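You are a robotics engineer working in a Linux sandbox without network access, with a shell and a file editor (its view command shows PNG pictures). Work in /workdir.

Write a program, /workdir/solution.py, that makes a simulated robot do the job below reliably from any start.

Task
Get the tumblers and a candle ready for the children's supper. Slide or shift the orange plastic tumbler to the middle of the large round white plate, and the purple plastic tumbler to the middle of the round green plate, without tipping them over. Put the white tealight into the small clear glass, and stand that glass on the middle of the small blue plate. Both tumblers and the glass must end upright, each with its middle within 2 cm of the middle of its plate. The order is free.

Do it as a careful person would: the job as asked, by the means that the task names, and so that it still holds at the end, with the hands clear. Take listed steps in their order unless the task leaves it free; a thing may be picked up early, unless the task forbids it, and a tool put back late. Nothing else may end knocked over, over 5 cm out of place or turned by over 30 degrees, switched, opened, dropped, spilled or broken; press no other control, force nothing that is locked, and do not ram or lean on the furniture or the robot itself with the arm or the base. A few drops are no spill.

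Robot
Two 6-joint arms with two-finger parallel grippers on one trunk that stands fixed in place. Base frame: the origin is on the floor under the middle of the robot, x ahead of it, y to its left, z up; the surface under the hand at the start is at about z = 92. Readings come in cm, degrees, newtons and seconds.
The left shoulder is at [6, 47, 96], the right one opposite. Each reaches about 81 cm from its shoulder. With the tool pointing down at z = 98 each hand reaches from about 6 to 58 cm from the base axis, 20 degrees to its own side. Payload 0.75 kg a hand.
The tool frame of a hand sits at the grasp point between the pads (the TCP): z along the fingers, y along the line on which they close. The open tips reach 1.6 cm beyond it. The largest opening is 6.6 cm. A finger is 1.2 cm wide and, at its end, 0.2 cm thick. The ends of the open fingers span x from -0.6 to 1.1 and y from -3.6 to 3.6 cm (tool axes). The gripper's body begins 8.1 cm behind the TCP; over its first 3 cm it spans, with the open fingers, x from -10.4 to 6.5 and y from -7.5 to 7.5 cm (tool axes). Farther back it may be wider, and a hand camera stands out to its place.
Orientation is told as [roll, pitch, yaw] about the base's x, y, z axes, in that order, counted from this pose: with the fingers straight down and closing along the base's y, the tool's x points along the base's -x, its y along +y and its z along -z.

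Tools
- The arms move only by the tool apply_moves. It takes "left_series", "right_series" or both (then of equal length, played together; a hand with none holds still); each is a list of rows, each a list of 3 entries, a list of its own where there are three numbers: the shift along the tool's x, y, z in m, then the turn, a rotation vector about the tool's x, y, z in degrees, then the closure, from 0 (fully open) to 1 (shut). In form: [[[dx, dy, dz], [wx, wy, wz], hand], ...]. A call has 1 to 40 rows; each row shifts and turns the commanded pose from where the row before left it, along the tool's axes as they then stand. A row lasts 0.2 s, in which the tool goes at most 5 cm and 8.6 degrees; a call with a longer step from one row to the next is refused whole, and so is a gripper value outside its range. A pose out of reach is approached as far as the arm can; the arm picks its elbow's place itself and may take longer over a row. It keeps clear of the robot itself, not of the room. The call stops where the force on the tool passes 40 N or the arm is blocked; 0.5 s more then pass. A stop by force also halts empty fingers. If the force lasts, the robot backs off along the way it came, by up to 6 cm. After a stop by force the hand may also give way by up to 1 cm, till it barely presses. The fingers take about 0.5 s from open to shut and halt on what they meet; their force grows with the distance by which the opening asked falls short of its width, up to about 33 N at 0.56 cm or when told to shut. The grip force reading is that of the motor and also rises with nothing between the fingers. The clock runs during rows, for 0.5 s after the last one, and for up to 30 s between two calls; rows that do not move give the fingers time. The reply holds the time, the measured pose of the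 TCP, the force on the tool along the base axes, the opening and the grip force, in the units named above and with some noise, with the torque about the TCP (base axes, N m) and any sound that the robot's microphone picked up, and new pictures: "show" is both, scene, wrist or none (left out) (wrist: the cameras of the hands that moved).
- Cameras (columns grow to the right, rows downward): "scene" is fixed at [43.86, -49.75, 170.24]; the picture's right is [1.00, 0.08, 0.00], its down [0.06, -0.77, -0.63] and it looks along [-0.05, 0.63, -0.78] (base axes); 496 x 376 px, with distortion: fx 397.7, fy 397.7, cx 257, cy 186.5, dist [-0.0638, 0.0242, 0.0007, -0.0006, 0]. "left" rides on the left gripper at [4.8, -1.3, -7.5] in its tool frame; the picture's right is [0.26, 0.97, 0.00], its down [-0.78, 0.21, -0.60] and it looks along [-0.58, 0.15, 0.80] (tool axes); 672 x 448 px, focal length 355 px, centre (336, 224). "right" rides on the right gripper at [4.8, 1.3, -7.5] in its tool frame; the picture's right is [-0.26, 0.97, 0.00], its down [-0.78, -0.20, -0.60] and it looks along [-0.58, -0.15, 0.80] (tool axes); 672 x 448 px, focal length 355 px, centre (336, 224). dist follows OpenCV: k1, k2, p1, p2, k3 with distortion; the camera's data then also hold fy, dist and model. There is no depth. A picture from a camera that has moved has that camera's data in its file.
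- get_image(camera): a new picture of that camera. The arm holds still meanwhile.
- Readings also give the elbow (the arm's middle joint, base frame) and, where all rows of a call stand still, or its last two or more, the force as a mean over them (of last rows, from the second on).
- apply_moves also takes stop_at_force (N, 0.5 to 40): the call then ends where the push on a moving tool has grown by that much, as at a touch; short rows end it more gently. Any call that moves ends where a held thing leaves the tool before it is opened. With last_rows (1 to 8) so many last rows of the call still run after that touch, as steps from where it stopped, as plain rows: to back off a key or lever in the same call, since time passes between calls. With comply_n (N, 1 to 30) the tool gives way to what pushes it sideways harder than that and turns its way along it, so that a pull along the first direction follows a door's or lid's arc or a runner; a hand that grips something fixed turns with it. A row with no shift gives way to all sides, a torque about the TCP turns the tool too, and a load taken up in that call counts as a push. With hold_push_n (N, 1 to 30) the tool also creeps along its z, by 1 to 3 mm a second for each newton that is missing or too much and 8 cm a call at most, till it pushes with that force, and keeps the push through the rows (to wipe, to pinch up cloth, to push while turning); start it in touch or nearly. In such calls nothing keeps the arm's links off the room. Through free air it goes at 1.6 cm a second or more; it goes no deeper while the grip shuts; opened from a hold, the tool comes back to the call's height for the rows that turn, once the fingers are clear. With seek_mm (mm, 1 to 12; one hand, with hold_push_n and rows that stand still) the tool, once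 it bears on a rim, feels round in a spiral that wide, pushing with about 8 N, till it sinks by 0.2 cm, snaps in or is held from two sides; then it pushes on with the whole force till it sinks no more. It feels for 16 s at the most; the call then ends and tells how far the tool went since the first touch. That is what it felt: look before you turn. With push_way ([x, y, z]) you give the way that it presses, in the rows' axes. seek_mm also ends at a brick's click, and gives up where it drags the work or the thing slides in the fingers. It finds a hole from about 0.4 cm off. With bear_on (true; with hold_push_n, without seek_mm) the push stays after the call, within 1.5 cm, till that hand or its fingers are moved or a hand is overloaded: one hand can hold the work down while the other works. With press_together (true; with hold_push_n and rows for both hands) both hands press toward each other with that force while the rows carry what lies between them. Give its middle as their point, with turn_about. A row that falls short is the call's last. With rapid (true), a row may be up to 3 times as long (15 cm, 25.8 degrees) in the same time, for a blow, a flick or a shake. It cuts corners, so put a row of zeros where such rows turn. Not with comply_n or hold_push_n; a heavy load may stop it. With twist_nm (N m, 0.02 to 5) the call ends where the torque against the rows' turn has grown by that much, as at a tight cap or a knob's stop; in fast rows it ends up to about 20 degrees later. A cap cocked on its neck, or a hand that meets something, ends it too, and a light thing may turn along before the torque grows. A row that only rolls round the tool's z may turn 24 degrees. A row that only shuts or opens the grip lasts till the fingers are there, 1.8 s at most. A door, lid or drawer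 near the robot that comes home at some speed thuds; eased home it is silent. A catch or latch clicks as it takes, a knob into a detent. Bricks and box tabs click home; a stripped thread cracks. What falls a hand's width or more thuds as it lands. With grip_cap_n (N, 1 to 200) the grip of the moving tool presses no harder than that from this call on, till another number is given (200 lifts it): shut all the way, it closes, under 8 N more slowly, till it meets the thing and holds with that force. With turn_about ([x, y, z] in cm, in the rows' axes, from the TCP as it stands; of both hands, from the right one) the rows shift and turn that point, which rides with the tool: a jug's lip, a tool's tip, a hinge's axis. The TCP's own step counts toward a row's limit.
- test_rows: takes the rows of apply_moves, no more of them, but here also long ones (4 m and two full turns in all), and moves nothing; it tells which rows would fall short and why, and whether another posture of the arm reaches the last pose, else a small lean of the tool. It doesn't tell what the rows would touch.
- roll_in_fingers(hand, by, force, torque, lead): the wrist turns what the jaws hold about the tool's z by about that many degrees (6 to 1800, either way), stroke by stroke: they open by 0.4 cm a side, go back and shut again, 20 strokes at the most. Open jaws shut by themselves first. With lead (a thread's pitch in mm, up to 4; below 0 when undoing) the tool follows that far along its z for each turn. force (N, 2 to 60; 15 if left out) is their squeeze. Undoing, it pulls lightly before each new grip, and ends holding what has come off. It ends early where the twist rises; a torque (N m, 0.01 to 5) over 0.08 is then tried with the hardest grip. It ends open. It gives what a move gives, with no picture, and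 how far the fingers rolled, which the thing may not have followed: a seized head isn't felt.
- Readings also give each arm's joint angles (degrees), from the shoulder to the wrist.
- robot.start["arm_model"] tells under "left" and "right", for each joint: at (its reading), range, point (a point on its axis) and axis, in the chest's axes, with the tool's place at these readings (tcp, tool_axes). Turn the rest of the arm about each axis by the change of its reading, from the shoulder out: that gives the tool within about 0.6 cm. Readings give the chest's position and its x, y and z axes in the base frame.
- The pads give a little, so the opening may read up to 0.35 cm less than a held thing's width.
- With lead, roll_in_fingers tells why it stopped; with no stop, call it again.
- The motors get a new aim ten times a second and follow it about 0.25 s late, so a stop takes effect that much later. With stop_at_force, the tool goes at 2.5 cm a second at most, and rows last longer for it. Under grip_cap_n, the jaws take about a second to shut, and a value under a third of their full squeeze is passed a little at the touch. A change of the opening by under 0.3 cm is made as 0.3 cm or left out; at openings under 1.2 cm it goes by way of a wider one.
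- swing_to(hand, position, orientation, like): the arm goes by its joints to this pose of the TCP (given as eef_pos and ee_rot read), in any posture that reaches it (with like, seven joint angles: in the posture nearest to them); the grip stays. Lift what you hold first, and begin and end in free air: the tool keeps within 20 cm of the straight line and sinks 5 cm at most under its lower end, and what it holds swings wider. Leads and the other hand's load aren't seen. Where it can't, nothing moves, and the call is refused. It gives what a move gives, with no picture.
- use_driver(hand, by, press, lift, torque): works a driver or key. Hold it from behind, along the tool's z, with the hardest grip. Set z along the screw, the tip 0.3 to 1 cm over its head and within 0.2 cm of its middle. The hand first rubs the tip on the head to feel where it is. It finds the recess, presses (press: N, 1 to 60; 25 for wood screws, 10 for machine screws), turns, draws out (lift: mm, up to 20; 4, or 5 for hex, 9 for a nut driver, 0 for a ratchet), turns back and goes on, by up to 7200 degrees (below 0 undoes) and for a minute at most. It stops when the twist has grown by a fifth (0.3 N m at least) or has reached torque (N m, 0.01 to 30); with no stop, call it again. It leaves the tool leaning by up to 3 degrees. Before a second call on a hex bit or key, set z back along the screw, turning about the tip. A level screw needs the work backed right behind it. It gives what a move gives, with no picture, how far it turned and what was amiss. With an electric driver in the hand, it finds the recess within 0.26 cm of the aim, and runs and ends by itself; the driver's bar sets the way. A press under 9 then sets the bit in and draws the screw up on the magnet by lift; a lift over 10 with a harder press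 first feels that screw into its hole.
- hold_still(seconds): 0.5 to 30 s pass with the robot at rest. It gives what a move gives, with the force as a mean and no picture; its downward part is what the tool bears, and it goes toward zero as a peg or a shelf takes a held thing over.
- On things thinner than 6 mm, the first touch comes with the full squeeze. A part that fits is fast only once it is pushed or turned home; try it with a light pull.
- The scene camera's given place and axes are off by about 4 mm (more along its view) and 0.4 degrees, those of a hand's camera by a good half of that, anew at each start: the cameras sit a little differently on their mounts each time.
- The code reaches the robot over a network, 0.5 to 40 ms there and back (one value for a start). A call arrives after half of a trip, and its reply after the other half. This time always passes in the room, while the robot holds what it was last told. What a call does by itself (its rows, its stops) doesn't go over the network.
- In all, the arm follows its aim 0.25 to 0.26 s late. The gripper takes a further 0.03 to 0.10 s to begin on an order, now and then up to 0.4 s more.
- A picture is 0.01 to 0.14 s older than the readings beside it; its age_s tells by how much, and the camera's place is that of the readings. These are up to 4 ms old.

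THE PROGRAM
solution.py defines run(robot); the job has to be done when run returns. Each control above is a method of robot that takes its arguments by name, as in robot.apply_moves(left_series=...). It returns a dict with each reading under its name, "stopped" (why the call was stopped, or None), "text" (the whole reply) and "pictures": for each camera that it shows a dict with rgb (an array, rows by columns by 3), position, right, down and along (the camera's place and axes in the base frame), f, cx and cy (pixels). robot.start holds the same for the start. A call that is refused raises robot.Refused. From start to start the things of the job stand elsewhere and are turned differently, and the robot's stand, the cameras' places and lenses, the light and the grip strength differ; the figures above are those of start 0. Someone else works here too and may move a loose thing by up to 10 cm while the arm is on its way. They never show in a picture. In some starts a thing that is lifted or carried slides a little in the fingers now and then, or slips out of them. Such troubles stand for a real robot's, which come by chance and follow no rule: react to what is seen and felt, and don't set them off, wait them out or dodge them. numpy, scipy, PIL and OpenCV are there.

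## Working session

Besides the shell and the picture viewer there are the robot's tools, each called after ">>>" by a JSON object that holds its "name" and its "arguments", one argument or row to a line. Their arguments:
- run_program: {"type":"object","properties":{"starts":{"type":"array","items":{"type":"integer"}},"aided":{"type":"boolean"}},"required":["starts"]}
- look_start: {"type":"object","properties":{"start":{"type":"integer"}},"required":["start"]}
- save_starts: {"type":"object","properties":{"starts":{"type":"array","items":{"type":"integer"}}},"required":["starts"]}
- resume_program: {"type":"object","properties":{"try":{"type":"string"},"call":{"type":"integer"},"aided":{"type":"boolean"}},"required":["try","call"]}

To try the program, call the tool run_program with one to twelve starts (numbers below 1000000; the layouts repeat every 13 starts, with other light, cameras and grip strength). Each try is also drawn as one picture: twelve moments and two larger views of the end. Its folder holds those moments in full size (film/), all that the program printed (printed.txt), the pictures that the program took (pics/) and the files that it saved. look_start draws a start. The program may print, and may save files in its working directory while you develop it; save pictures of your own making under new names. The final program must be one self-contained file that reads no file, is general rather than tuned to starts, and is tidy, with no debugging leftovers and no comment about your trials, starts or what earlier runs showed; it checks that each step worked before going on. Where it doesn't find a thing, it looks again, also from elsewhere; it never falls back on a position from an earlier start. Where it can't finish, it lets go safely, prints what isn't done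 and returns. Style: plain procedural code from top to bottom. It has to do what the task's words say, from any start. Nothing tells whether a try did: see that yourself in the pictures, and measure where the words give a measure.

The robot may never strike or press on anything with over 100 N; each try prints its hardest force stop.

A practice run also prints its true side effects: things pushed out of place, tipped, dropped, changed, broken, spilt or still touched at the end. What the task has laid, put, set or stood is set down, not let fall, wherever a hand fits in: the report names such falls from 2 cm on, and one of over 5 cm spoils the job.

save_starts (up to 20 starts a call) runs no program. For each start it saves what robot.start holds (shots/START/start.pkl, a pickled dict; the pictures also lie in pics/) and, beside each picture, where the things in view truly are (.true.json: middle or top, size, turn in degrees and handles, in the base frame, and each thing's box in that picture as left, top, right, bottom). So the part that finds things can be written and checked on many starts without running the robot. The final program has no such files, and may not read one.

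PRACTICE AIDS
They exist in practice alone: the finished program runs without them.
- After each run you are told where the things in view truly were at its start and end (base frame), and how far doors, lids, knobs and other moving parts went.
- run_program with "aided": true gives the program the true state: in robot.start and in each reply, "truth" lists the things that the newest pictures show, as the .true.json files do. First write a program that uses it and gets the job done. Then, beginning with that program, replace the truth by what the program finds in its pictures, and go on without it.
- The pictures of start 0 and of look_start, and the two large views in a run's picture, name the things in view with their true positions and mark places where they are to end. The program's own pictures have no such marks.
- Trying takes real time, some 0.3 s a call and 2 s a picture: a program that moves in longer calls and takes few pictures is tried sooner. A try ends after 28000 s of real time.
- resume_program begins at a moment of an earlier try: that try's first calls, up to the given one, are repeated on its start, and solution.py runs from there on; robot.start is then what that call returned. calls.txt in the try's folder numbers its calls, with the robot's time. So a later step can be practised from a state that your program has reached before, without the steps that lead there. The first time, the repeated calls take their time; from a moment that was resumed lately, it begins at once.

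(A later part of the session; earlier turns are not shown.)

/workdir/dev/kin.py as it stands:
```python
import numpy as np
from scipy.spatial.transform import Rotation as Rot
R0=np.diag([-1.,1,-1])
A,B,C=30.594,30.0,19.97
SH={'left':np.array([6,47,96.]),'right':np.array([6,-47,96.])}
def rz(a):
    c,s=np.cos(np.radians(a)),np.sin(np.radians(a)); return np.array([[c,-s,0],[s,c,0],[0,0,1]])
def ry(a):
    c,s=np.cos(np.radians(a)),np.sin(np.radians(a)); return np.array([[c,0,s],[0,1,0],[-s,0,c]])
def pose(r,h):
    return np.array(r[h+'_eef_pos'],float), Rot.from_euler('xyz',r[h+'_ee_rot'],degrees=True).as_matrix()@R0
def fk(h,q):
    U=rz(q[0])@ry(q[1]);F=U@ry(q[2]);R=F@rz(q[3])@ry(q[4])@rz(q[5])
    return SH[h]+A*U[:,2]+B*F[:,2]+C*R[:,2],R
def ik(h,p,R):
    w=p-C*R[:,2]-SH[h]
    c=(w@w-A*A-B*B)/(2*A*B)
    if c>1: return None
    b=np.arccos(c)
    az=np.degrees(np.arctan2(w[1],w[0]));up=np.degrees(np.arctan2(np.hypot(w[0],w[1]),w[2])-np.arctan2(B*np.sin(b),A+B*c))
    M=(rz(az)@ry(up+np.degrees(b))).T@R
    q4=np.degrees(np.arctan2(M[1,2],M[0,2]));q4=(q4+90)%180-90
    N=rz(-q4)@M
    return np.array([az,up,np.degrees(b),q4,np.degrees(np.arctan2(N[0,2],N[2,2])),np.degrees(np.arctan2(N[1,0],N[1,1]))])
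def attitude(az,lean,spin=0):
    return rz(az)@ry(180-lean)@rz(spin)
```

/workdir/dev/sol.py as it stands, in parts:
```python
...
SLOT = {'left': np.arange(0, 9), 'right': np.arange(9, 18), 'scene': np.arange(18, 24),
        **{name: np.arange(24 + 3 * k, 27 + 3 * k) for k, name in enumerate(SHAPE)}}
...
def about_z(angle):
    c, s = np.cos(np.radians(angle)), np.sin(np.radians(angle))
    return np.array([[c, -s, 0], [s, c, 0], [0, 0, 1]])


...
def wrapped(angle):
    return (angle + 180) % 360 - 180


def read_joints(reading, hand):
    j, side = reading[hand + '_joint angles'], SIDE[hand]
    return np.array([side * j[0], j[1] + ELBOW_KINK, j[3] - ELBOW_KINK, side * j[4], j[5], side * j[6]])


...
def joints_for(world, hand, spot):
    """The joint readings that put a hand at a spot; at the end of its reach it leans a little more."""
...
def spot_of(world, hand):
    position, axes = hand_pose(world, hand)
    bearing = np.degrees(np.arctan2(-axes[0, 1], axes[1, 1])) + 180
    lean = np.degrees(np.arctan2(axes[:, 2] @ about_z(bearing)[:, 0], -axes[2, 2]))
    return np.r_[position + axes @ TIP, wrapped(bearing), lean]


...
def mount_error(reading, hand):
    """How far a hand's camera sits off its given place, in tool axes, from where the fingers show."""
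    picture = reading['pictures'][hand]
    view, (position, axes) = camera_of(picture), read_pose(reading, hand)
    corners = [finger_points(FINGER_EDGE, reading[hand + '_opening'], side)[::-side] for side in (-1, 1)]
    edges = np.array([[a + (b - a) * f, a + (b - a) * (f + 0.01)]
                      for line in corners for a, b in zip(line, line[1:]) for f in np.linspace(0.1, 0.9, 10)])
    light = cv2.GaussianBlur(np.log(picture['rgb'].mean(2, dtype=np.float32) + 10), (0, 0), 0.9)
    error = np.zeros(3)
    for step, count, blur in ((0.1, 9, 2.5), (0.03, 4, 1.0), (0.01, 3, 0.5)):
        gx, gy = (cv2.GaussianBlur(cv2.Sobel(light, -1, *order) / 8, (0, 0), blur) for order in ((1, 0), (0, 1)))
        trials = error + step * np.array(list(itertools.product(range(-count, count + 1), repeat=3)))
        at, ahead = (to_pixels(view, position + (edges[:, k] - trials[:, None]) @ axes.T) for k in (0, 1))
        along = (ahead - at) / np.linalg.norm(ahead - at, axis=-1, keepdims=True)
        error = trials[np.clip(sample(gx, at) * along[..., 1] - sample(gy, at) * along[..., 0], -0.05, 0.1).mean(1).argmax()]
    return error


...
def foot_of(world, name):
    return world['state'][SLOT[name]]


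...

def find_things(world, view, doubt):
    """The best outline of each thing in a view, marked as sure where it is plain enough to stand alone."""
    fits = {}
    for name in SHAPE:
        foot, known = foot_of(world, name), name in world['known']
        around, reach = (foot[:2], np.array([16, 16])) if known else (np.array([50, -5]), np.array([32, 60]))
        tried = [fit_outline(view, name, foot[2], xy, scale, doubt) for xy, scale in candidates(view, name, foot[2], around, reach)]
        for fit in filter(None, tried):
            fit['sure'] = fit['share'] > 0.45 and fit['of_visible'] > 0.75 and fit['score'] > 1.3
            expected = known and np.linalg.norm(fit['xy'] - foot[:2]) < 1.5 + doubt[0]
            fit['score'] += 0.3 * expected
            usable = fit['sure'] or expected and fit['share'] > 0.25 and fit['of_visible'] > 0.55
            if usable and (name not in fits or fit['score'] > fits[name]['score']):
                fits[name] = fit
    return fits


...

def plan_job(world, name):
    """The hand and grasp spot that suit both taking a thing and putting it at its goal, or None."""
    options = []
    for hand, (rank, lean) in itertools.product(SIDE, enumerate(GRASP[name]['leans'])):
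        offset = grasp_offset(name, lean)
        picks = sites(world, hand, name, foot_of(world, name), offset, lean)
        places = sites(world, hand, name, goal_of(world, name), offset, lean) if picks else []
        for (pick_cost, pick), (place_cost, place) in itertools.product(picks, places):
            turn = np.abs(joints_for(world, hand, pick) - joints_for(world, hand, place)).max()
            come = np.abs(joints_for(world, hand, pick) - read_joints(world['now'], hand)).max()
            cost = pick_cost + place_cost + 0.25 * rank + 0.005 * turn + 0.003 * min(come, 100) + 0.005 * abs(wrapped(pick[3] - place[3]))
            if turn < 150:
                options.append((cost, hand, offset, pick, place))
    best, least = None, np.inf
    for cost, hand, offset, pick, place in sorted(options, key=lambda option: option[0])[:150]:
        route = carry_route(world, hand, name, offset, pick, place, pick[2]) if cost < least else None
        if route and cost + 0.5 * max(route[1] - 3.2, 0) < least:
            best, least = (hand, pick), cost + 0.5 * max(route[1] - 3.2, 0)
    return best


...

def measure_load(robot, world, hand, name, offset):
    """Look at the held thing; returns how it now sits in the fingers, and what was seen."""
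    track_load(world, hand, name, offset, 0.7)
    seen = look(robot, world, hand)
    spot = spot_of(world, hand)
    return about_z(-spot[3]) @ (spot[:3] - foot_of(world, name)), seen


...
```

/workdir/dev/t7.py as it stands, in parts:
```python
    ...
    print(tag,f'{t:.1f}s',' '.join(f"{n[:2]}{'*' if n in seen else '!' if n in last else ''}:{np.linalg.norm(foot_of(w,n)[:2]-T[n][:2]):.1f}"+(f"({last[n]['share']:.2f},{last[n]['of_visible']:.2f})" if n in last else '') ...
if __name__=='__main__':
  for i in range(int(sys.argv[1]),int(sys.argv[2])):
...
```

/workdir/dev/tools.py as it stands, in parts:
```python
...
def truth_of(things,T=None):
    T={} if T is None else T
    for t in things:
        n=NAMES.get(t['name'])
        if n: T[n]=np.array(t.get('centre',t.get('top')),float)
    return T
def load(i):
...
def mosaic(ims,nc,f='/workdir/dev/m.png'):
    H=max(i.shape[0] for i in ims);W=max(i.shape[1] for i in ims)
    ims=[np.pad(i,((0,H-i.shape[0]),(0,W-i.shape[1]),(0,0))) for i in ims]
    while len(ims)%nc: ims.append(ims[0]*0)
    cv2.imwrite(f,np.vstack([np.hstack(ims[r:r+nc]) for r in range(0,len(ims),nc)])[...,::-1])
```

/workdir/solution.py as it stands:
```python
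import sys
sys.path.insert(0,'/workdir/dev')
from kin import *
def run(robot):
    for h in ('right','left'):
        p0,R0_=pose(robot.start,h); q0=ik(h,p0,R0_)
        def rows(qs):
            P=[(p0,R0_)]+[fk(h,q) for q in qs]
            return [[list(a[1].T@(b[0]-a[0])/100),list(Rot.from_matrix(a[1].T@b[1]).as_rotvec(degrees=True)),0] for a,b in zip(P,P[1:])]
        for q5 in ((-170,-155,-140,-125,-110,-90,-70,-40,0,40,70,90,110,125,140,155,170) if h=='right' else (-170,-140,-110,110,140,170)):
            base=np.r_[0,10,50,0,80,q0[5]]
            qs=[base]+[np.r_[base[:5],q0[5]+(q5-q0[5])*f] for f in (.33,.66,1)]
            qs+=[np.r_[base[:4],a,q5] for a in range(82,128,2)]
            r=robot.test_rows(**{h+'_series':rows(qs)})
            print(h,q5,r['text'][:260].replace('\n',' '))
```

```bash
cd /workdir; cat > dev/wrap.py <<'E'
import pickle,time,traceback,numpy as np
import sol
from sol import *
from tools import truth_of
np.set_printoptions(suppress=True,precision=2,linewidth=220)
LOG=[];T={};OUT=[];N=[0]
def say(*a): OUT.append(f'[{N[0]}] '+' '.join(str(x) for x in a))
class Proxy:
    def __init__(s,r): s.r=r;s.start=r.start;s.Refused=r.Refused;truth_of(r.start.get('truth',[]),T)
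    def __getattr__(s,n):
        def f(*a,**k):
            N[0]+=1
            r=getattr(s.r,n)(*a,**k)
            if r.get('truth'): truth_of(r['truth'],T)
            if r.get('stopped'): say('STOPPED',n,r['stopped'])
            extra=[l for l in r.get('text','').split('\n') if l and not l.startswith(('time','left_','right_','chest','left joints','right joints'))]
            if extra: say('text',extra)
            LOG.append(('call',N[0],n,k,{a:b for a,b in r.items() if a!='pictures'}))
            return r
        return f
def hook(name,post):
    f=getattr(sol,name)
    def g(*a,**k):
        r=f(*a,**k);post(r,*a,**k);return r
    setattr(sol,name,g)
last={}
def p_find(r,*a): last.clear();last.update(r)
def p_obs(r,w,c,p):
    import copy
    LOG.append(('obs',N[0],c,p,copy.deepcopy({k:v for k,v in w.items() if k!='now'}),{a:b for a,b in w['now'].items() if a!='pictures'},dict(T),dict(last)))
    s=' '.join(f"{n[:2]}{'' if n in r else '!'}({f['share']:.2f},{f['of_visible']:.2f})"+(str((foot_of(w,n)-np.r_[T[n][:2],92]).round(1).tolist()).replace(' ','') if n in T else str(foot_of(w,n).round(1).tolist()).replace(' ','')) for n,f in last.items())
    say('  obs',c,s, w['state'][SLOT[c]].round(1).tolist() if c!='scene' else '')
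def p_glide(r,robot,w,h,spot,*a): 
    off=spot_of(w,h)-spot;say('  glide',r,spot.round(1),'off',np.r_[about_z(-spot[3])@off[:3],wrapped(off[3]),off[4]],'lead',(w['aim'][h]-read_joints(w['now'],h)).round(1),'op',w['now'][h+'_opening'],w['now'][h+'_gripper_force'])
hook('find_things',p_find);hook('observe',p_obs);hook('glide',p_glide)
hook('plan_job',lambda r,w,n:say('PLAN',n,r and (r[0],r[1],joints_for(w,*r).round())))
hook('measure_load',lambda r,robot,w,h,n,o:say('  load',o,'->',r[0],n in r[1],'op',w['now'][h+'_opening'],w['now'][h+'_gripper_force']))
for nm in ('come_to','carry','lower','finish','locate','lose','travel','look_at','let_go'):
    hook(nm,lambda r,*a,nm=nm,**k:None if nm=='locate' and r else say(nm,[x for x in a if isinstance(x,str)],r,'t',next(x for x in a if isinstance(x,dict))['now']['time']))
def run(robot):
    t=time.time()
    try: sol.run(Proxy(robot))
    except Exception: say(traceback.format_exc());print(traceback.format_exc()[-600:])
    open('dbg.txt','w').write('\n'.join(OUT)+'\n')
    pickle.dump(LOG,open('log.pkl','wb'))
    print('real',round(time.time()-t),'plans',[l.split()[2][:3] for l in OUT if 'PLAN' in l],'stops',sum('STOPPED' in l for l in OUT))
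E
cat > dev/devsol.py <<'E'
import sys
sys.path.insert(0,'/workdir/dev')
from wrap import run
E
cp dev/devsol.py solution.py
```

```text
(no output)
```

>>> {"name": "run_program", "arguments": {
  "starts": [3],
  "aided": true
}}

```text
start 3: the program ran to its end; ended at 245 s after 139 calls; force stops 0; side effects: juice glass1 tipped; juice glass1 was dropped, not set down; juice glass was let fall 9 cm into its place; picture: runs/005_start3/film.png
truly, at the start (base frame, cm): orange beaker middle [42.0, 10.2, 96.8], turned -90.0 degrees; purple beaker middle [42.0, -26.0, 96.8], turned -90.0 degrees; tealight middle [29.9, -12.9, 92.7], turned 6.0 degrees; juice glass middle [45.5, -12.4, 96.0], turned -38.0 degrees; side plate4 top [65.9, -6.9, 92.5], turned -14.0 degrees; gas hob front left knob middle [35.5, 46.5, 94.0], turned to 0.0 degrees (shut 0.0, open 160.0); gas hob back left knob middle [47.2, 46.5, 94.0], turned to 0.0 degrees (shut 0.0, open 160.0); green plate middle [42.0, -29.3, 93.1], turned -90.0 degrees; gas hob back right knob middle [58.8, 46.5, 94.0], turned to 0.0 degrees (shut 0.0, open 160.0); dinner plate middle [42.0, 14.7, 93.1], turned -90.0 degrees; side plate middle [65.9, -6.9, 93.1], turned -14.0 degrees
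truly, at the end (base frame, cm): orange beaker middle [41.4, 15.2, 96.8], turned -91.0 degrees; plate5 top [42.0, 14.7, 92.5], turned -90.0 degrees; purple beaker middle [42.1, -29.6, 96.8], turned -94.0 degrees; dirty plate top [42.0, -29.3, 92.5], turned -90.0 degrees; tealight middle [49.2, 3.2, 92.7], turned 92.0 degrees; juice glass middle [47.0, -3.0, 94.7], turned -34.0 degrees; side plate4 top [66.4, -6.9, 92.5], turned -15.0 degrees; gas hob front left knob middle [35.5, 46.5, 94.0], turned to 0.0 degrees (shut 0.0, open 160.0); gas hob back left knob middle [47.2, 46.5, 94.0], turned to 0.0 degrees (shut 0.0, open 160.0); room thermostat middle [28.6, -73.2, 96.8], turned -152.0 degrees; green plate middle [42.0, -29.3, 93.1], turned -90.0 degrees; black filling valve middle [44.0, -73.4, 97.0], turned to 0.0 degrees (shut 0.0, open 90.0); blue filling valve middle [55.0, -75.4, 113.0], turned to 0.0 degrees (shut 0.0, open 90.0); gas hob back right knob middle [58.8, 46.5, 94.0], turned to 0.0 degrees (shut 0.0, open 160.0)
truly, parts that move: gas hob front left knob turns from 0 (shut) to 160 (open) degrees: 0 at the start, 0 to 0 on the way, 0 at the end; gas hob back left knob turns from 0 (shut) to 160 (open) degrees: 0 at the start, 0 to 0 on the way, 0 at the end; gas hob back right knob turns from 0 (shut) to 160 (open) degrees: 0 at the start, 0 to 0 on the way, 0 at the end; blue filling valve turns from 0 (shut) to 90 (open) degrees: 0 at the start, 0 to 0 on the way, 0 at the end; black filling valve turns from 0 (shut) to 90 (open) degrees: 0 at the start, 0 to 0 on the way, 0 at the end; right middle socket switch turns from -7 (shut) to 7 (open) degrees: -7 at the start, -7 to -7 on the way, -7 at the end; left middle socket switch turns from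 -7 (shut) to 7 (open) degrees: -7 at the start, -7 to -7 on the way, -7 at the end; washer dryer wall switch turns from -7 (shut) to 7 (open) degrees: 7 at the start, 7 to 7 on the way, 7 at the end
Not done: the tealight is not in its place.
Not done: the glass is not in its place.
real 645 plans ['ora', 'pur', 'pur', 'tea', 'gla'] stops 0
```

```bash
cd /workdir; cut -c1-260 runs/005_start3/dbg.txt | head -120
```

```text
[0]   obs scene gr(0.89,0.89)[0.5,-0.7,0.0] bl(1.00,1.00)[0.7,-0.5,0.0] or(0.94,0.94)[0.6,-0.5,0.5] pu(0.81,0.81)[0.3,-0.5,0.5] te(0.94,0.94)[0.5,-0.8,-0.0] 
[0]   obs left  [0.0, 0.0, 0.0, 0.0, 0.0, 0.0, 0.0, 0.0, 0.0]
[0]   obs right gr(0.89,1.00)[0.2,-0.6,-0.0] bl(0.67,1.00)[0.3,-0.5,-0.0] pu(1.00,1.00)[0.2,-0.6,0.5] gl(0.78,1.00)[0.2,-0.5,0.0] te(0.61,1.00)[0.2,-0.6,0.0] [-0.1, 0.0, 0.0, 0.1, 2.1, -0.9, 0.6, -0.4, 0.2]
[1] travel ['right'] True t 5.7
[2] text ['taken']
[2]   obs scene gr(0.89,0.89)[0.2,-0.6,-0.0] bl(1.00,1.00)[0.4,-0.5,-0.0] or(0.94,0.94)[0.4,-0.4,0.5] pu(0.81,0.81)[0.2,-0.6,0.5] te(0.92,0.92)[0.2,-0.6,0.0] 
[3] travel ['right'] True t 11.1
[4]   obs right wh(0.50,1.00)[0.4,-0.5,-0.0] or(0.39,0.74)[0.3,-0.4,0.5] gl(0.89,0.89)[0.3,-0.7,0.0] [-0.5, 0.3, 0.2, 1.1, 1.4, -0.9, 0.6, -1.0, 0.4]
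[4] look_at [] {'white', 'orange', 'glass'} t 11.8
[4] PLAN orange ('left', array([ 42.97,   9.43,  94.8 , -30.  ,  40.  ]), array([-51.,  23.,  92.,  28.,  29., 139.]))
[5] travel ['right'] True t 18.2
[6] travel ['left'] True t 25.2
[8]   obs left wh(0.64,0.85)[0.0,0.1,0.1] or(0.56,0.57)[0.6,-0.2,0.4] te(0.92,1.00)[0.4,-0.7,0.0] [-0.6, -0.0, -0.1, 3.4, -2.3, 8.2, -1.2, -1.4, 0.8]
[9]   glide True [ 39.6  11.7  99.7 -30.   40. ] off [ 0.15 -0.1   0.04 -0.27 -0.09] lead [ 0.3  0.1  0.3 -0.9 -0.3  0.2] op 6.6 0.0
[10]   obs left or(0.39,0.74)[0.6,-0.0,0.5] [-1.6, 1.8, -0.5, 2.8, 0.9, 7.4, -0.3, -1.2, 2.6]
[12]   glide True [ 41.7  10.7  97.  -30.   40. ] off [ 0.02 -0.01 -0.07 -0.13 -0.04] lead [ 0.1  0.1  0.3 -1.2 -0.5  0.8] op 6.6 0.1
[13]   obs left or(0.42,0.88)[0.7,-0.1,0.5] [-1.6, 2.3, -0.2, 3.5, -0.6, 6.3, -0.6, -1.0, 2.6]
[14]   glide True [ 41.7  10.7  97.  -30.   40. ] off [-0.02  0.06  0.03 -0.07  0.  ] lead [ 0.1  0.1 -0.8 -1.1  0.2  0.5] op 6.6 0.1
[15]   obs left or(0.53,1.00)[0.7,-0.1,0.5] [-1.2, 2.2, -0.5, 3.4, -1.4, 6.7, -0.8, -0.9, 2.1]
[17]   glide True [ 43.4   9.7  94.8 -30.   40. ] off [0.15 0.03 0.06 0.15 0.3 ] lead [ 0.3 -0.  -0.5 -2.2 -0.4  1.9] op 6.6 0.1
[17] come_to ['left', 'orange'] True t 38.3
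[19]   obs left  [-1.2, 2.2, -0.5, 3.4, -1.4, 6.7, -0.8, -0.9, 2.1]
[19]   load [0.98 0.14 2.36] -> [0.98 0.15 2.37] False op 5.71 9.1
[21]   glide True [ 43.6   9.7  95.9 -29.8  40.2] off [ 0.16 -0.11  0.09 -0.4   0.  ] lead [-0.1 -2.2 -0.5 -0.5 -0.5  0. ] op 5.71 8.2
[23]   obs left  [-1.2, 2.2, -0.5, 3.4, -1.4, 6.7, -0.8, -0.9, 2.1]
[23]   load [0.98 0.15 2.37] -> [0.96 0.14 2.4 ] False op 5.71 9.2
[24] text ['taken']
[24]   obs scene wh!(0.75,0.75)[-0.0,0.3,0.0] gr(0.89,0.89)[0.8,-0.5,-0.0] bl(1.00,1.00)[0.9,-0.2,-0.0] pu(0.83,0.83)[0.8,-0.5,0.5] sp(0.81,0.81)[0.4,0.2,-0.0] te(0.92,0.92)[0.7,-0.5,0.0] 
[24] carry ['left', 'orange'] (array([0.96, 0.14, 2.4 ]), True) t 45.8
[26]   glide True [ 42.9  14.6  95.7 -30.2  40.2] off [-0.18  0.19 -0.07  0.45 -0.24] lead [ 0.1  0.3 -0.1 -1.5  0.3  1.4] op 5.71 8.8
[27]   obs left  [-1.2, 2.1, -0.5, 3.3, -1.4, 6.8, -0.8, -0.9, 2.1]
[27]   load [0.96 0.14 2.4 ] -> [0.9  0.16 2.25] False op 5.71 9.1
[29] lower ['left', 'orange'] True t 52.2
[31]   glide True [ 39.3  16.8  99.6 -30.   40.4] off [-0.1  -0.11 -0.45 -0.28 -0.63] lead [-0.3 -1.6 -0.1 -1.   0.5  0.8] op 6.6 0.2
[32]   obs left wh(0.44,1.00)[-0.1,0.2,-0.1] or(0.33,0.63)[0.8,-0.1,0.9] [-1.3, 2.6, -0.6, 3.2, -1.7, 6.4, -0.8, -0.8, 2.7]
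[32] let_go ['left', 'orange'] None t 56.3
[32] finish ['orange'] True t 56.3
[32] PLAN purple ('right', array([ 43.26, -25.93,  94.8 ,  50.  ,  40.  ]), array([ 23.,   6., 115.,  39.,  26., 123.]))
[33] travel ['left'] True t 61.1
[34] travel ['right'] True t 63.8
[36]   obs right gr(0.64,0.79)[1.0,-0.5,-0.1] pu(0.94,1.00)[0.9,-0.5,0.6] te(1.00,1.00)[0.8,-0.5,0.0] [-0.5, -0.2, 0.2, 1.2, 1.6, -2.2, 1.2, -0.5, 0.2]
[37]   glide True [ 40.7 -29.1  99.8  50.   40. ] off [ 0.06  0.25 -0.13  0.16  0.11] lead [ 0.1  0.5 -0.2 -1.3  0.2  1.3] op 6.6 0.1
[38]   obs right gr(0.39,0.82)[1.0,-0.5,-0.1] pu(0.42,0.75)[0.9,-0.5,0.6] te(0.72,1.00)[0.8,-0.5,0.0] [-0.6, -0.1, -0.4, 1.1, 2.3, -1.8, 1.3, -0.5, -0.1]
[42]   glide True [ 42.1 -27.3  97.1  50.   40. ] off [-0.01 -0.05 -0.15  0.09 -0.26] lead [-0.   0.3  0.2 -0.7 -0.4  0.4] op 6.6 0.1
[43]   obs right pu(0.53,1.00)[0.9,-0.5,0.6] [-0.6, -0.0, -0.4, 1.0, 2.4, -1.7, 1.3, -0.5, -0.1]
[44]   glide True [ 43.4 -25.9  94.8  50.   40. ] off [ 0.   -0.04  0.25  0.13  0.15] lead [ 0.3  0.5 -0.5 -0.7 -0.7  0.5] op 6.6 0.1
[44] come_to ['right', 'purple'] True t 75.3
[46]   obs right pu(0.31,1.00)[0.8,-0.5,0.6] [-0.6, -0.0, -0.4, 1.0, 2.5, -1.7, 1.2, -0.5, -0.1]
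[46]   load [ 0.97 -0.09  2.59] -> [0.86 0.03 2.54] True op 5.7 8.3
[48]   glide True [ 43.5 -25.8  96.1  50.3  40.4] off [ 0.04 -0.06  0.17 -0.27  0.08] lead [ 0.1 -1.1 -0.6 -0.8 -0.   0.7] op 5.7 9.3
[50]   obs right pu(0.36,0.93)[0.5,-0.8,1.0] [-0.5, 0.1, -0.3, 0.1, 2.5, -1.7, 1.4, -0.4, 0.1]
[50]   load [0.86 0.03 2.54] -> [1.24 0.03 3.04] True op 5.74 9.2
[51] text ['taken']
[51]   obs scene wh(0.89,0.89)[0.8,0.0,-0.1] gr(0.81,0.81)[0.9,-0.4,-0.1] bl(1.00,1.00)[1.0,-0.1,-0.0] or(1.00,1.00)[0.8,0.0,0.8] pu(0.69,0.69)[0.6,-0.7,1.0] sp(0.83,0.83)[0.6,0.2,-0.0] te(0.94,0.94)[0.7,-0.4,0.0] 
[51] carry ['right', 'purple'] (array([1.24, 0.03, 3.04]), True) t 82.8
[51]   glide True [ 43.7 -28.7  96.2  50.8  40.4] off [-0.43  0.   -0.16  0.   -0.65] lead [-0.1 -0.9  0.3 -0.6 -0.   0.4] op 5.74 9.2
[52]   obs right pu(0.36,0.93)[0.6,-0.8,0.9] [-0.3, 0.2, -0.3, -0.5, 2.6, -1.5, 1.5, -0.4, 0.2]
[52]   load [1.24 0.03 3.04] -> [ 1.21 -0.04  3.04] True op 5.74 9.7
[54] lower ['right', 'purple'] True t 88.1
[56]   glide True [ 41.3 -32.  100.4  50.8  40.9] off [ 0.04  0.01 -0.34  0.13 -0.27] lead [ 0.  -1.2  0.3 -1.3  0.1  1.4] op 6.6 0.1
[57]   obs right gr(0.47,0.89)[0.9,-0.5,-0.1] pu(0.42,0.75)[0.9,-0.4,0.5] te(0.42,1.00)[0.7,-0.5,0.0] [-0.5, 0.2, -0.2, 0.6, 2.2, -1.6, 1.3, -0.4, 0.3]
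[57] let_go ['right', 'purple'] None t 92.5
[57] PLAN purple ('right', array([ 44.27, -28.28,  94.78,  40.  ,  40.  ]), array([ 22.,   4., 117.,  31.,  21., 137.]))
[58] travel ['right'] True t 95.5
[60]   obs right gr(0.64,0.82)[0.9,-0.6,-0.1] pu(0.92,0.92)[0.9,-0.4,0.5] gl(0.31,1.00)[0.8,-0.4,0.1] te(0.58,1.00)[0.7,-0.5,0.0] [-0.3, 0.0, -0.2, 0.6, 2.0, -1.3, 1.2, -0.4, 0.1]
[61]   glide True [ 41.1 -31.   99.8  40.   40. ] off [ 0.02  0.   -0.09 -0.19 -0.31] lead [ 0.7  0.6 -0.5 -1.4 -0.2  1.3] op 6.6 0.1
[62]   obs right gr(0.39,0.78)[0.9,-0.6,-0.1] pu(0.47,0.85)[0.9,-0.4,0.5] [-0.4, 0.1, -0.4, 0.4, 2.2, -1.3, 1.3, -0.4, 0.1]
[65]   glide True [ 42.8 -29.5  97.   40.   40. ] off [ 0.1  -0.08  0.01 -0.09  0.12] lead [ 0.5  0.2 -0.6 -1.9 -0.6  1.7] op 6.6 0.1
[66]   obs right pu(0.53,1.00)[0.9,-0.4,0.5] [-0.5, 0.3, -0.4, 0.5, 2.2, -1.5, 1.3, -0.4, 0.1]
[68]   glide True [ 42.8 -29.5  97.1  40.   40. ] off [-0.1  -0.04 -0.08  0.02 -0.07] lead [ 0.5  0.5  0.2 -1.5 -0.2  1.8] op 6.6 0.0
[69]   obs right gr(0.31,0.73)[0.9,-0.6,-0.1] pu(0.50,1.00)[0.9,-0.4,0.5] [-0.5, 0.3, -0.4, 0.6, 2.2, -1.4, 1.3, -0.5, 0.2]
[71]   glide True [ 44.3 -28.3  94.8  40.   40. ] off [0.2  0.   0.2  0.06 0.42] lead [ 0.2  0.6 -0.3 -1.2 -0.6  1.1] op 6.6 0.2
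[71] come_to ['right', 'purple'] True t 110.2
[73]   obs right  [-0.5, 0.3, -0.4, 0.6, 2.2, -1.4, 1.3, -0.5, 0.2]
[73]   load [ 1.01 -0.08  2.47] -> [ 1.01 -0.08  2.47] False op 5.74 9.1
[74]   glide True [ 44.5 -28.2  96.   40.   40.4] off [-0.28  0.04 -0.36 -0.05 -0.48] lead [ 0.2 -0.9 -0.8 -1.5  0.1  1.4] op 5.74 9.3
[76]   obs right  [-0.5, 0.3, -0.4, 0.6, 2.2, -1.4, 1.3, -0.5, 0.2]
[76]   load [ 1.01 -0.08  2.47] -> [ 0.94 -0.13  2.4 ] False op 5.74 9.3
[77] text ['taken']
[77]   obs scene wh(0.89,0.89)[0.7,-0.0,-0.1] gr(0.78,0.78)[0.9,-0.5,-0.1] bl(1.00,1.00)[0.9,-0.2,-0.0] or(1.00,1.00)[0.7,0.0,0.8] pu(0.86,0.86)[0.9,-0.3,1.8] sp(0.78,0.78)[0.6,0.1,-0.0] te(0.94,0.94)[0.7,-0.5,0.0] 
[77] carry ['right', 'purple'] (array([ 0.94, -0.13,  2.4 ]), True) t 115.8
[78]   glide True [ 43.7 -29.3  95.6  40.1  40.4] off [ 0.09 -0.03  0.13 -0.07  0.13] lead [ 0.   0.4  0.5 -1.  -0.7  0.9] op 5.74 9.3
[79]   obs right  [-0.5, 0.3, -0.4, 0.6, 2.2, -1.4, 1.3, -0.4, 0.2]
[79]   load [ 0.94 -0.13  2.4 ] -> [ 0.96 -0.21  2.44] False op 5.74 9.5
[81] lower ['right', 'purple'] True t 120.4
[83]   glide True [ 40.5 -32.   99.9  40.3  40.8] off [-0.18 -0.18 -0.36 -0.12 -0.5 ] lead [ 0.6 -0.7  0.2 -2.1 -0.2  2.2] op 6.6 0.1
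[84]   obs right gr(0.44,0.89)[0.9,-0.5,-0.1] pu(0.44,0.84)[1.0,-0.3,0.6] [-0.4, 0.3, -0.4, 0.5, 2.2, -1.4, 1.3, -0.4, 0.2]
[84] let_go ['right', 'purple'] None t 125.2
[84] finish ['purple'] True t 125.2
[84] PLAN tealight ('right', array([  30.6 ,  -13.38,   92.92, -130.  ,    0.  ]), array([56., 25., 83., -1., 70.,  7.]))
[85] travel ['right'] True t 134.0
[87]   obs right wh(0.47,0.94)[0.8,-0.0,-0.1] gr(0.36,1.00)[0.9,-0.5,-0.1] bl!(0.31,0.65)[1.0,-0.3,-0.0] or(0.39,1.00)[0.8,-0.0,0.8] sp(0.78,0.78)[0.8,-0.0,0.0] te(0.75,1.00)[0.8,-0.4,0.0] [-0.7, -0.1, -0.3, 1.2, 2.7, -1.7, 1.4, -0.4, 0.2]
[88]   glide True [  30.7  -13.3   96.5 -130.     0. ] off [ 0.01 -0.16  0.11 -0.11  0.13] lead [-0.1  0.6 -0.4  0.1 -0.1  0. ] op 5.4 0.0
[89]   obs right te(1.00,1.00)[0.8,-0.4,0.0] [-0.7, -0.0, -0.3, 1.2, 2.7, -1.7, 1.3, -0.4, 0.2]
[90]   glide True [  30.7  -13.3   94.5 -130.     0. ] off [ 0.02  0.05 -0.11  0.03 -0.18] lead [-0.1  0.7  0.1 -0.  -0.3  0. ] op 5.4 0.0
[91]   obs right te(1.00,1.00)[0.8,-0.4,0.0] [-0.6, -0.0, -0.2, 1.3, 2.8, -1.6, 1.3, -0.4, 0.3]
[92]   glide True [  30.7  -13.3   92.9 -130.     0. ] off [-0.05 -0.06 -0.   -0.07 -0.02] lead [-0.2  0.6  0.2  0.1 -0.3 -0.2] op 5.4 0.1
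[92] come_to ['right', 'tealight'] True t 143.7
[94]   obs right te(0.83,1.00)[0.8,-0.4,0.0] [-0.6, -0.0, -0.2, 1.2, 2.8, -1.5, 1.3, -0.4, 0.3]
[94]   load [-0.1   0.05  0.73] -> [-0.11 -0.1   0.71] True op 3.66 10.9
[95]   glide True [  30.8  -13.2  102.2 -130.1   -0.1] off [-0.02  0.   -0.12  0.16  0.61] lead [-0.1 -1.4 -0.4  0.1  0.1  0.1] op 3.66 10.4
[97]   obs right bl(0.47,1.00)[0.9,-0.2,-0.0] sp(0.50,1.00)[0.7,-0.0,0.1] gl(0.53,0.59)[0.8,-0.4,0.1] te(0.67,0.92)[0.9,-0.3,9.7] [-0.2, 0.1, -0.1, 0.4, 2.0, -1.3, 1.3, -0.4, 0.3]
[97]   load [-0.11 -0.1   0.71] -> [-0.08 -0.06  0.58] True op 3.63 10.5
[97] carry ['right', 'tealight'] (array([-0.08, -0.06,  0.58]), True) t 153.7
[99]   glide True [  46.3  -12.7  101.3 -130.    -0.1] off [ 0.06  0.02 -0.06 -0.04  0.27] lead [-0.1 -2.2 -0.5  0.1  0.1 -0.1] op 3.63 9.9
[100]   obs right bl(0.47,1.00)[0.9,-0.2,-0.0] gl(0.47,0.61)[0.8,-0.4,0.1] te(0.69,0.89)[0.9,-0.3,8.7] [-0.2, 0.1, -0.1, 0.4, 1.8, -1.3, 1.3, -0.5, 0.3]
[100]   load [-0.08 -0.06  0.58] -> [-0.05 -0.09  0.66] True op 3.63 10.4
[102] lower ['right', 'tealight'] True t 160.7
[104]   glide True [  46.3  -12.6  102.8 -130.2   -0.3] off [ 0.18 -0.03  0.32 -0.01  0.1 ] lead [ 0.1 -0.  -0.5 -0.1 -0.1  0.2] op 3.83 0.1
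[105]   obs right bl(0.47,1.00)[0.7,-0.2,-0.1] sp(0.50,1.00)[0.6,-0.0,0.0] te(0.81,0.81)[1.5,0.1,3.0] [-0.2, 0.7, -0.0, 0.3, 0.4, -1.7, 1.1, -0.6, 0.1]
[105] let_go ['right', 'tealight'] None t 164.1
[105] finish ['tealight'] True t 164.1
[105] PLAN glass ('right', array([ 46.93, -12.33,  97.31,  30.  ,  45.  ]), array([  46.,   20.,   94.,  -29.,   24., -140.]))
[106] travel ['right'] True t 172.0
[108]   obs right wh(0.58,1.00)[0.7,-0.1,-0.2] gr(0.28,1.00)[0.8,-0.5,-0.2] [-0.4, 0.5, -0.0, 0.9, 1.0, -1.0, 1.2, -0.9, 0.4]
[108] lose ['glass'] None t 173.8
[108] come_to ['right', 'glass'] False t 173.8
[109] travel ['right'] True t 178.2
[110] text ['taken']
[110]   obs scene wh(0.86,0.86)[0.7,-0.1,-0.2] gr(0.86,0.86)[0.8,-0.5,-0.2] bl(1.00,1.00)[0.9,-0.1,-0.1] or(1.00,1.00)[0.7,-0.0,0.7] pu(0.89,0.89)[0.9,-0.3,0.5] sp(0.67,0.67)[0.6,-0.0,0.1] 
```

View /workdir/runs/005_start3/film.png

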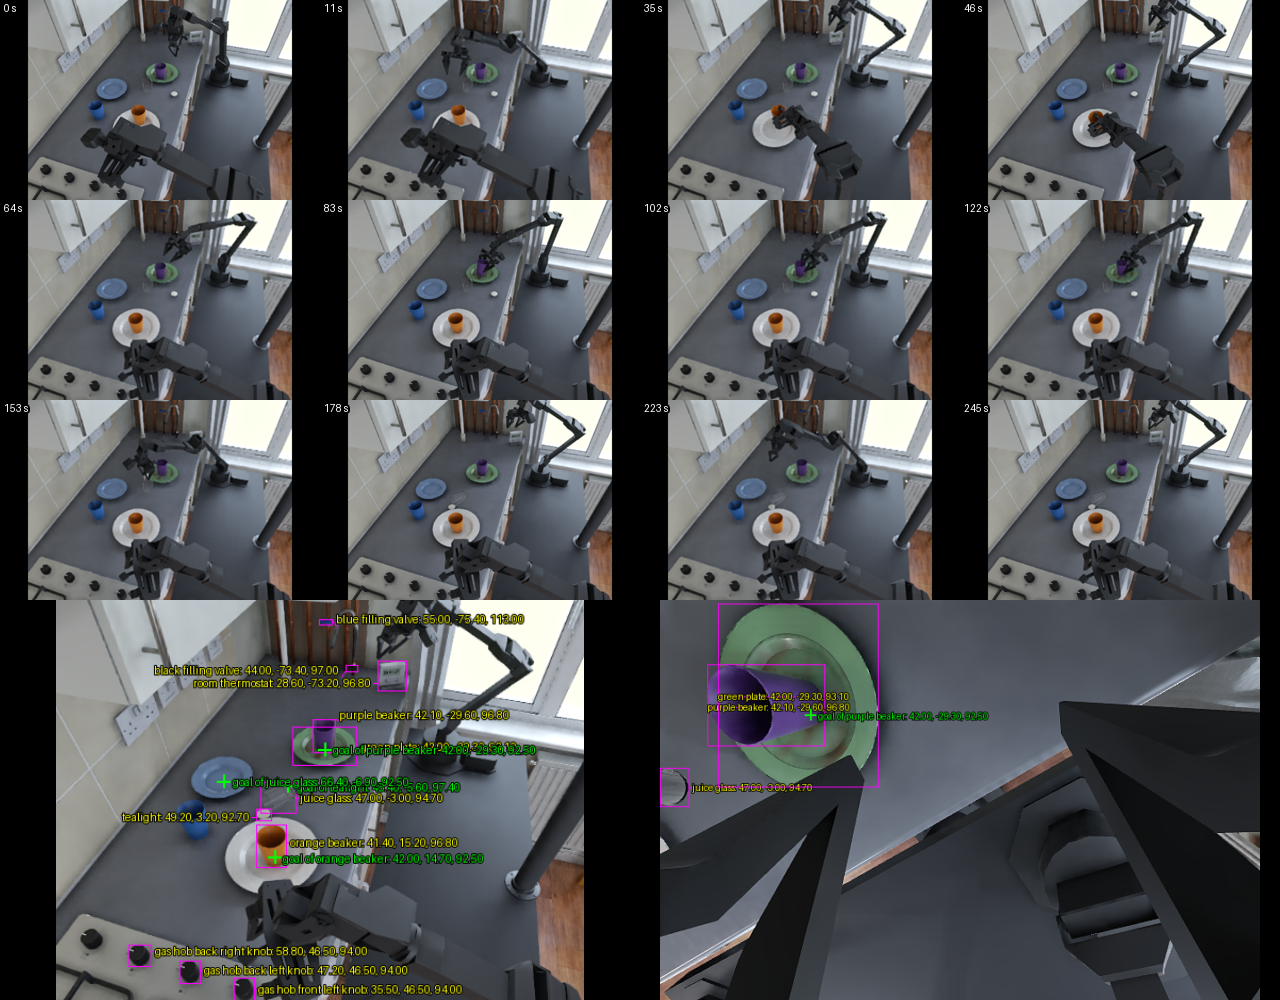

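```bash
cd /workdir; cat > dev/show.py <<'E'
import sys,pickle
from tools import *
import sol
def obs(run):
    return [e for e in pickle.load(open(glob.glob(f'/workdir/runs/{run}*/log.pkl')[0],'rb')) if e[0]=='obs']
def pic(e,marks=None):
    _,n,c,p,w,now,T,F=e;im=p['rgb'].copy()
    for k,f in F.items():
        u=f['rays'][:,:2]*p['f']+[p['cx'],p['cy']]
        for a in u: cv2.circle(im,(int(a[0]),int(a[1])),2,(255,255,0),-1)
    cv2.putText(im,f'{n} {c}',(5,18),0,.6,(0,255,255),2)
    return im
if __name__=='__main__':
    O=obs(sys.argv[1]);want=list(map(int,sys.argv[2:]))
    ims=[pic(e) for e in O if e[1] in want]
    mosaic(ims,2 if len(ims)<=4 else 3)
E
cd dev; rm -f m.png; python show.py 005 94 97 100 105 108 8; grep -n "" ../runs/005_start3/calls.txt | sed -n 98,108p | cut -c1-200; python - <<'E'
import pickle
for e in pickle.load(open('/workdir/runs/005_start3/log.pkl','rb')):
    if e[0]=='call' and 99<=e[1]<=106: r=e[4];print(e[1],r['right_eef_pos'],r['right_opening'],r['right_gripper_force'],r['right_force'],[t for t in r.get('truth',[]) if t['name'] in('tealight','juice glass')])
E
```

```text
98:98 155.4 s apply_moves
99:99 156.6 s apply_moves
100:100 157.3 s apply_moves
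101:101 159.6 s apply_moves
102:102 160.7 s apply_moves
103:103 161.9 s apply_moves
104:104 163.4 s apply_moves
105:105 164.1 s apply_moves
106:106 172.0 s apply_moves
107:107 173.1 s apply_moves
108:108 173.8 s apply_moves
99 [45.65, -11.5, 102.76] 3.63 9.9 [-2.8, -1.9, -9.3] [{'name': 'tealight', 'centre': [45.4, -12.5, 101.5], 'size': [3.8, 3.7, 1.5], 'yaw': 2.0, 'tilt': 1, 'foot_top_z': [100.7, 102.3]}, {'name': 'juice glass', 'centre': [45.5, -12.4, 96.0], 'size': [6.0, 5.8, 8.0], 'yaw': -38.0, 'tilt': 0, 'foot_top_z': [92.0, 100.0]}]
100 [45.68, -11.49, 102.84] 3.63 10.4 [-0.3, 0.2, -8.4] [{'name': 'tealight', 'centre': [45.4, -12.5, 101.6], 'size': [3.8, 3.7, 1.5], 'yaw': 2.0, 'tilt': 1, 'foot_top_z': [100.8, 102.4]}, {'name': 'juice glass', 'centre': [45.5, -12.4, 96.0], 'size': [6.0, 5.8, 8.0], 'yaw': -38.0, 'tilt': 0, 'foot_top_z': [92.0, 100.0]}]
101 [45.63, -11.5, 100.78] 3.63 11.3 [26.5, 22.6, 9.2] [{'name': 'tealight', 'centre': [45.4, -12.5, 99.5], 'size': [3.8, 3.7, 1.5], 'yaw': 2.0, 'tilt': 1, 'foot_top_z': [98.7, 100.3]}, {'name': 'juice glass', 'centre': [45.5, -12.4, 96.0], 'size': [6.0, 5.8, 8.0], 'yaw': -38.0, 'tilt': 0, 'foot_top_z': [92.0, 100.0]}]
102 [45.63, -11.44, 100.67] 3.63 10.5 [-8.9, -8.2, -4.6] [{'name': 'tealight', 'centre': [45.4, -12.5, 99.4], 'size': [3.8, 3.7, 1.5], 'yaw': 1.0, 'tilt': 1, 'foot_top_z': [98.7, 100.2]}, {'name': 'juice glass', 'centre': [45.5, -12.4, 96.0], 'size': [6.0, 5.8, 8.0], 'yaw': -38.0, 'tilt': 0, 'foot_top_z': [92.0, 100.0]}]
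103 [45.64, -11.44, 100.68] 3.83 0.0 [-0.6, -1.2, 2.4] [{'name': 'tealight', 'centre': [45.4, -12.5, 93.7], 'size': [3.8, 3.7, 1.5], 'yaw': 1.0, 'tilt': 0, 'foot_top_z': [92.9, 94.4]}, {'name': 'juice glass', 'centre': [45.5, -12.4, 96.0], 'size': [6.0, 5.8, 8.0], 'yaw': -37.0, 'tilt': 0, 'foot_top_z': [92.0, 100.0]}]
104 [45.5, -11.57, 104.57] 3.83 0.1 [-24.2, -23.1, -17.1] [{'name': 'tealight', 'centre': [45.2, -12.6, 97.5], 'size': [3.8, 3.7, 1.5], 'yaw': 1.0, 'tilt': 0, 'foot_top_z': [96.8, 98.3]}, {'name': 'juice glass', 'centre': [45.3, -12.5, 99.9], 'size': [6.0, 5.8, 8.0], 'yaw': -37.0, 'tilt': 0, 'foot_top_z': [95.9, 103.9]}]
105 [45.52, -11.55, 104.62] 3.83 0.0 [-24.2, -22.0, -16.9] [{'name': 'tealight', 'centre': [45.2, -12.6, 97.6], 'size': [3.8, 3.7, 1.5], 'yaw': 1.0, 'tilt': 0, 'foot_top_z': [96.8, 98.3]}, {'name': 'juice glass', 'centre': [45.3, -12.5, 99.9], 'size': [6.0, 5.8, 8.0], 'yaw': -37.0, 'tilt': 0, 'foot_top_z': [95.9, 104.0]}]
106 [39.76, -15.27, 107.71] 4.23 0.0 [10.0, 11.3, 5.5] [{'name': 'tealight', 'centre': [49.2, 3.2, 92.7], 'size': [3.8, 3.7, 1.5], 'yaw': 92.0, 'tilt': 0, 'foot_top_z': [92.0, 93.5]}, {'name': 'juice glass', 'centre': [46.4, -2.6, 94.7], 'size': [6.0, 5.8, 8.0], 'yaw': -35.0, 'tilt': 86, 'foot_top_z': [90.3, 99.2]}]
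```

View /workdir/dev/m.png

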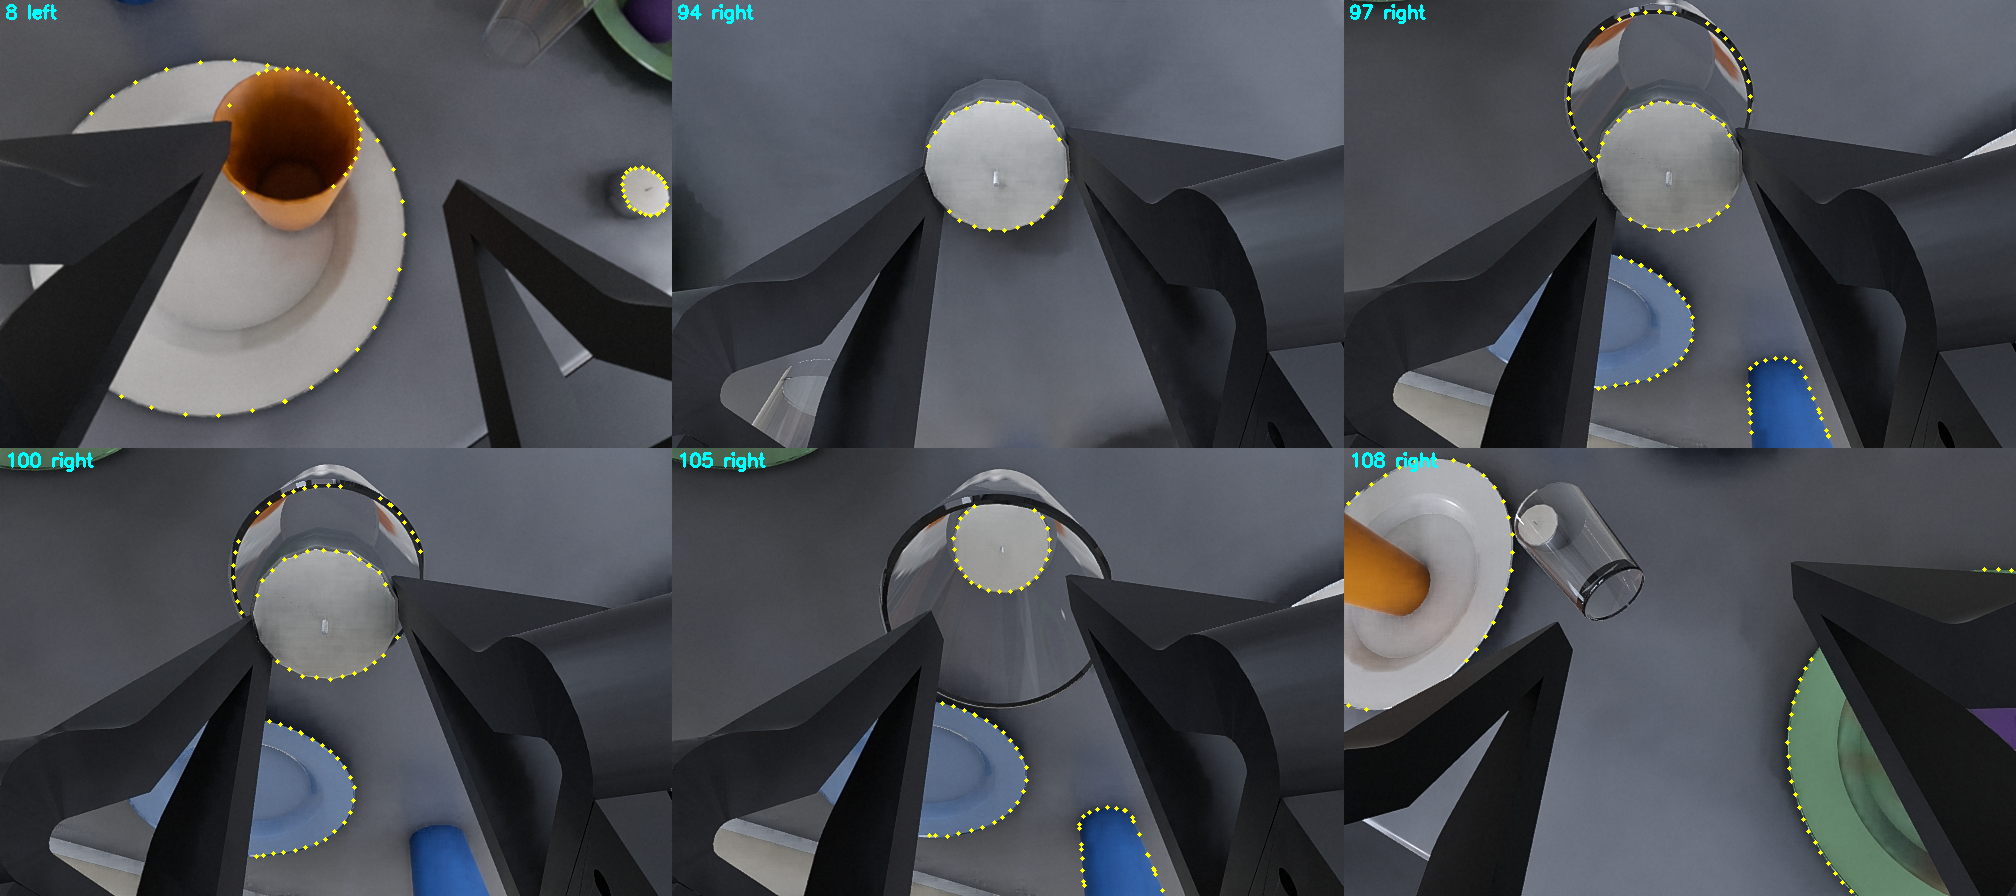

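```bash
cd /workdir; cat > solution.py <<'E'
def run(robot):
    r=robot.apply_moves(right_series=[[[0,0,0],[0,0,0],0.7]]*2)
    r=robot.apply_moves(right_series=[[[0,0,-0.02],[0,0,0],0.7]]*6)
    r=robot.hold_still(seconds=1)
    print(r['right_opening'])
E
```

```text
(no output)
```

>>> {"name": "resume_program", "arguments": {
  "try": "005_start3",
  "call": 103
}}

```text
start 3: the program ran to its end; ended at 166 s after 3 calls; force stops 0; side effects: none; picture: runs/006_start3/film.png
truly, at the start (base frame, cm): orange beaker middle [42.0, 10.2, 96.8], turned -90.0 degrees; purple beaker middle [42.0, -26.0, 96.8], turned -90.0 degrees; tealight middle [29.9, -12.9, 92.7], turned 6.0 degrees; juice glass middle [45.5, -12.4, 96.0], turned -38.0 degrees; side plate4 top [65.9, -6.9, 92.5], turned -14.0 degrees; gas hob front left knob middle [35.5, 46.5, 94.0], turned to 0.0 degrees (shut 0.0, open 160.0); gas hob back left knob middle [47.2, 46.5, 94.0], turned to 0.0 degrees (shut 0.0, open 160.0); green plate middle [42.0, -29.3, 93.1], turned -90.0 degrees; gas hob back right knob middle [58.8, 46.5, 94.0], turned to 0.0 degrees (shut 0.0, open 160.0); dinner plate middle [42.0, 14.7, 93.1], turned -90.0 degrees; side plate middle [65.9, -6.9, 93.1], turned -14.0 degrees
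truly, at the end (base frame, cm): orange beaker middle [41.4, 15.2, 96.8], turned -91.0 degrees; purple beaker middle [42.1, -29.6, 96.8], turned -94.0 degrees; dirty plate top [42.0, -29.3, 92.5], turned -90.0 degrees; tealight middle [45.4, -12.5, 93.6], turned 1.0 degrees; juice glass middle [45.5, -12.4, 96.0], turned -37.0 degrees; side plate4 top [65.9, -6.9, 92.5], turned -14.0 degrees; green plate middle [42.0, -29.3, 93.1], turned -90.0 degrees; side plate middle [65.9, -6.9, 93.1], turned -14.0 degrees; gas hob front left knob middle [35.5, 46.5, 94.0], turned to 0.0 degrees (shut 0.0, open 160.0); dinner plate middle [42.0, 14.7, 93.1], turned -90.0 degrees; gas hob back left knob middle [47.2, 46.5, 94.0], turned to 0.0 degrees (shut 0.0, open 160.0); blue beaker middle [64.0, 12.7, 96.3], turned -90.0 degrees; washer dryer wall switch middle [83.0, -16.0, 115.5], turned to 7.0 degrees (shut -7.0, open 7.0); gas hob back right knob middle [58.8, 46.5, 94.0], turned to 0.0 degrees (shut 0.0, open 160.0); right middle socket switch middle [83.0, -3.1, 117.0], turned to -7.0 degrees (shut -7.0, open 7.0); left middle socket switch middle [83.0, -1.3, 117.0], turned to -7.0 degrees (shut -7.0, open 7.0)
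truly, parts that move: gas hob front left knob turns from 0 (shut) to 160 (open) degrees: 0 at the start, 0 to 0 on the way, 0 at the end; gas hob back left knob turns from 0 (shut) to 160 (open) degrees: 0 at the start, 0 to 0 on the way, 0 at the end; gas hob back right knob turns from 0 (shut) to 160 (open) degrees: 0 at the start, 0 to 0 on the way, 0 at the end; blue filling valve turns from 0 (shut) to 90 (open) degrees: 0 at the start, 0 to 0 on the way, 0 at the end; right middle socket switch turns from -7 (shut) to 7 (open) degrees: -7 at the start, -7 to -7 on the way, -7 at the end; left middle socket switch turns from -7 (shut) to 7 (open) degrees: -7 at the start, -7 to -7 on the way, -7 at the end; washer dryer wall switch turns from -7 (shut) to 7 (open) degrees: 7 at the start, 7 to 7 on the way, 7 at the end; gas hob front right knob turns from 0 (shut) to 160 (open) degrees: 0 at the start, 0 to 0 on the way, 0 at the end
1.99
```

```bash
cd /workdir/dev; rm -f m.png; python show.py 005 4 10 13 19 32 36 38 43 50
```

```text
(no output)
```

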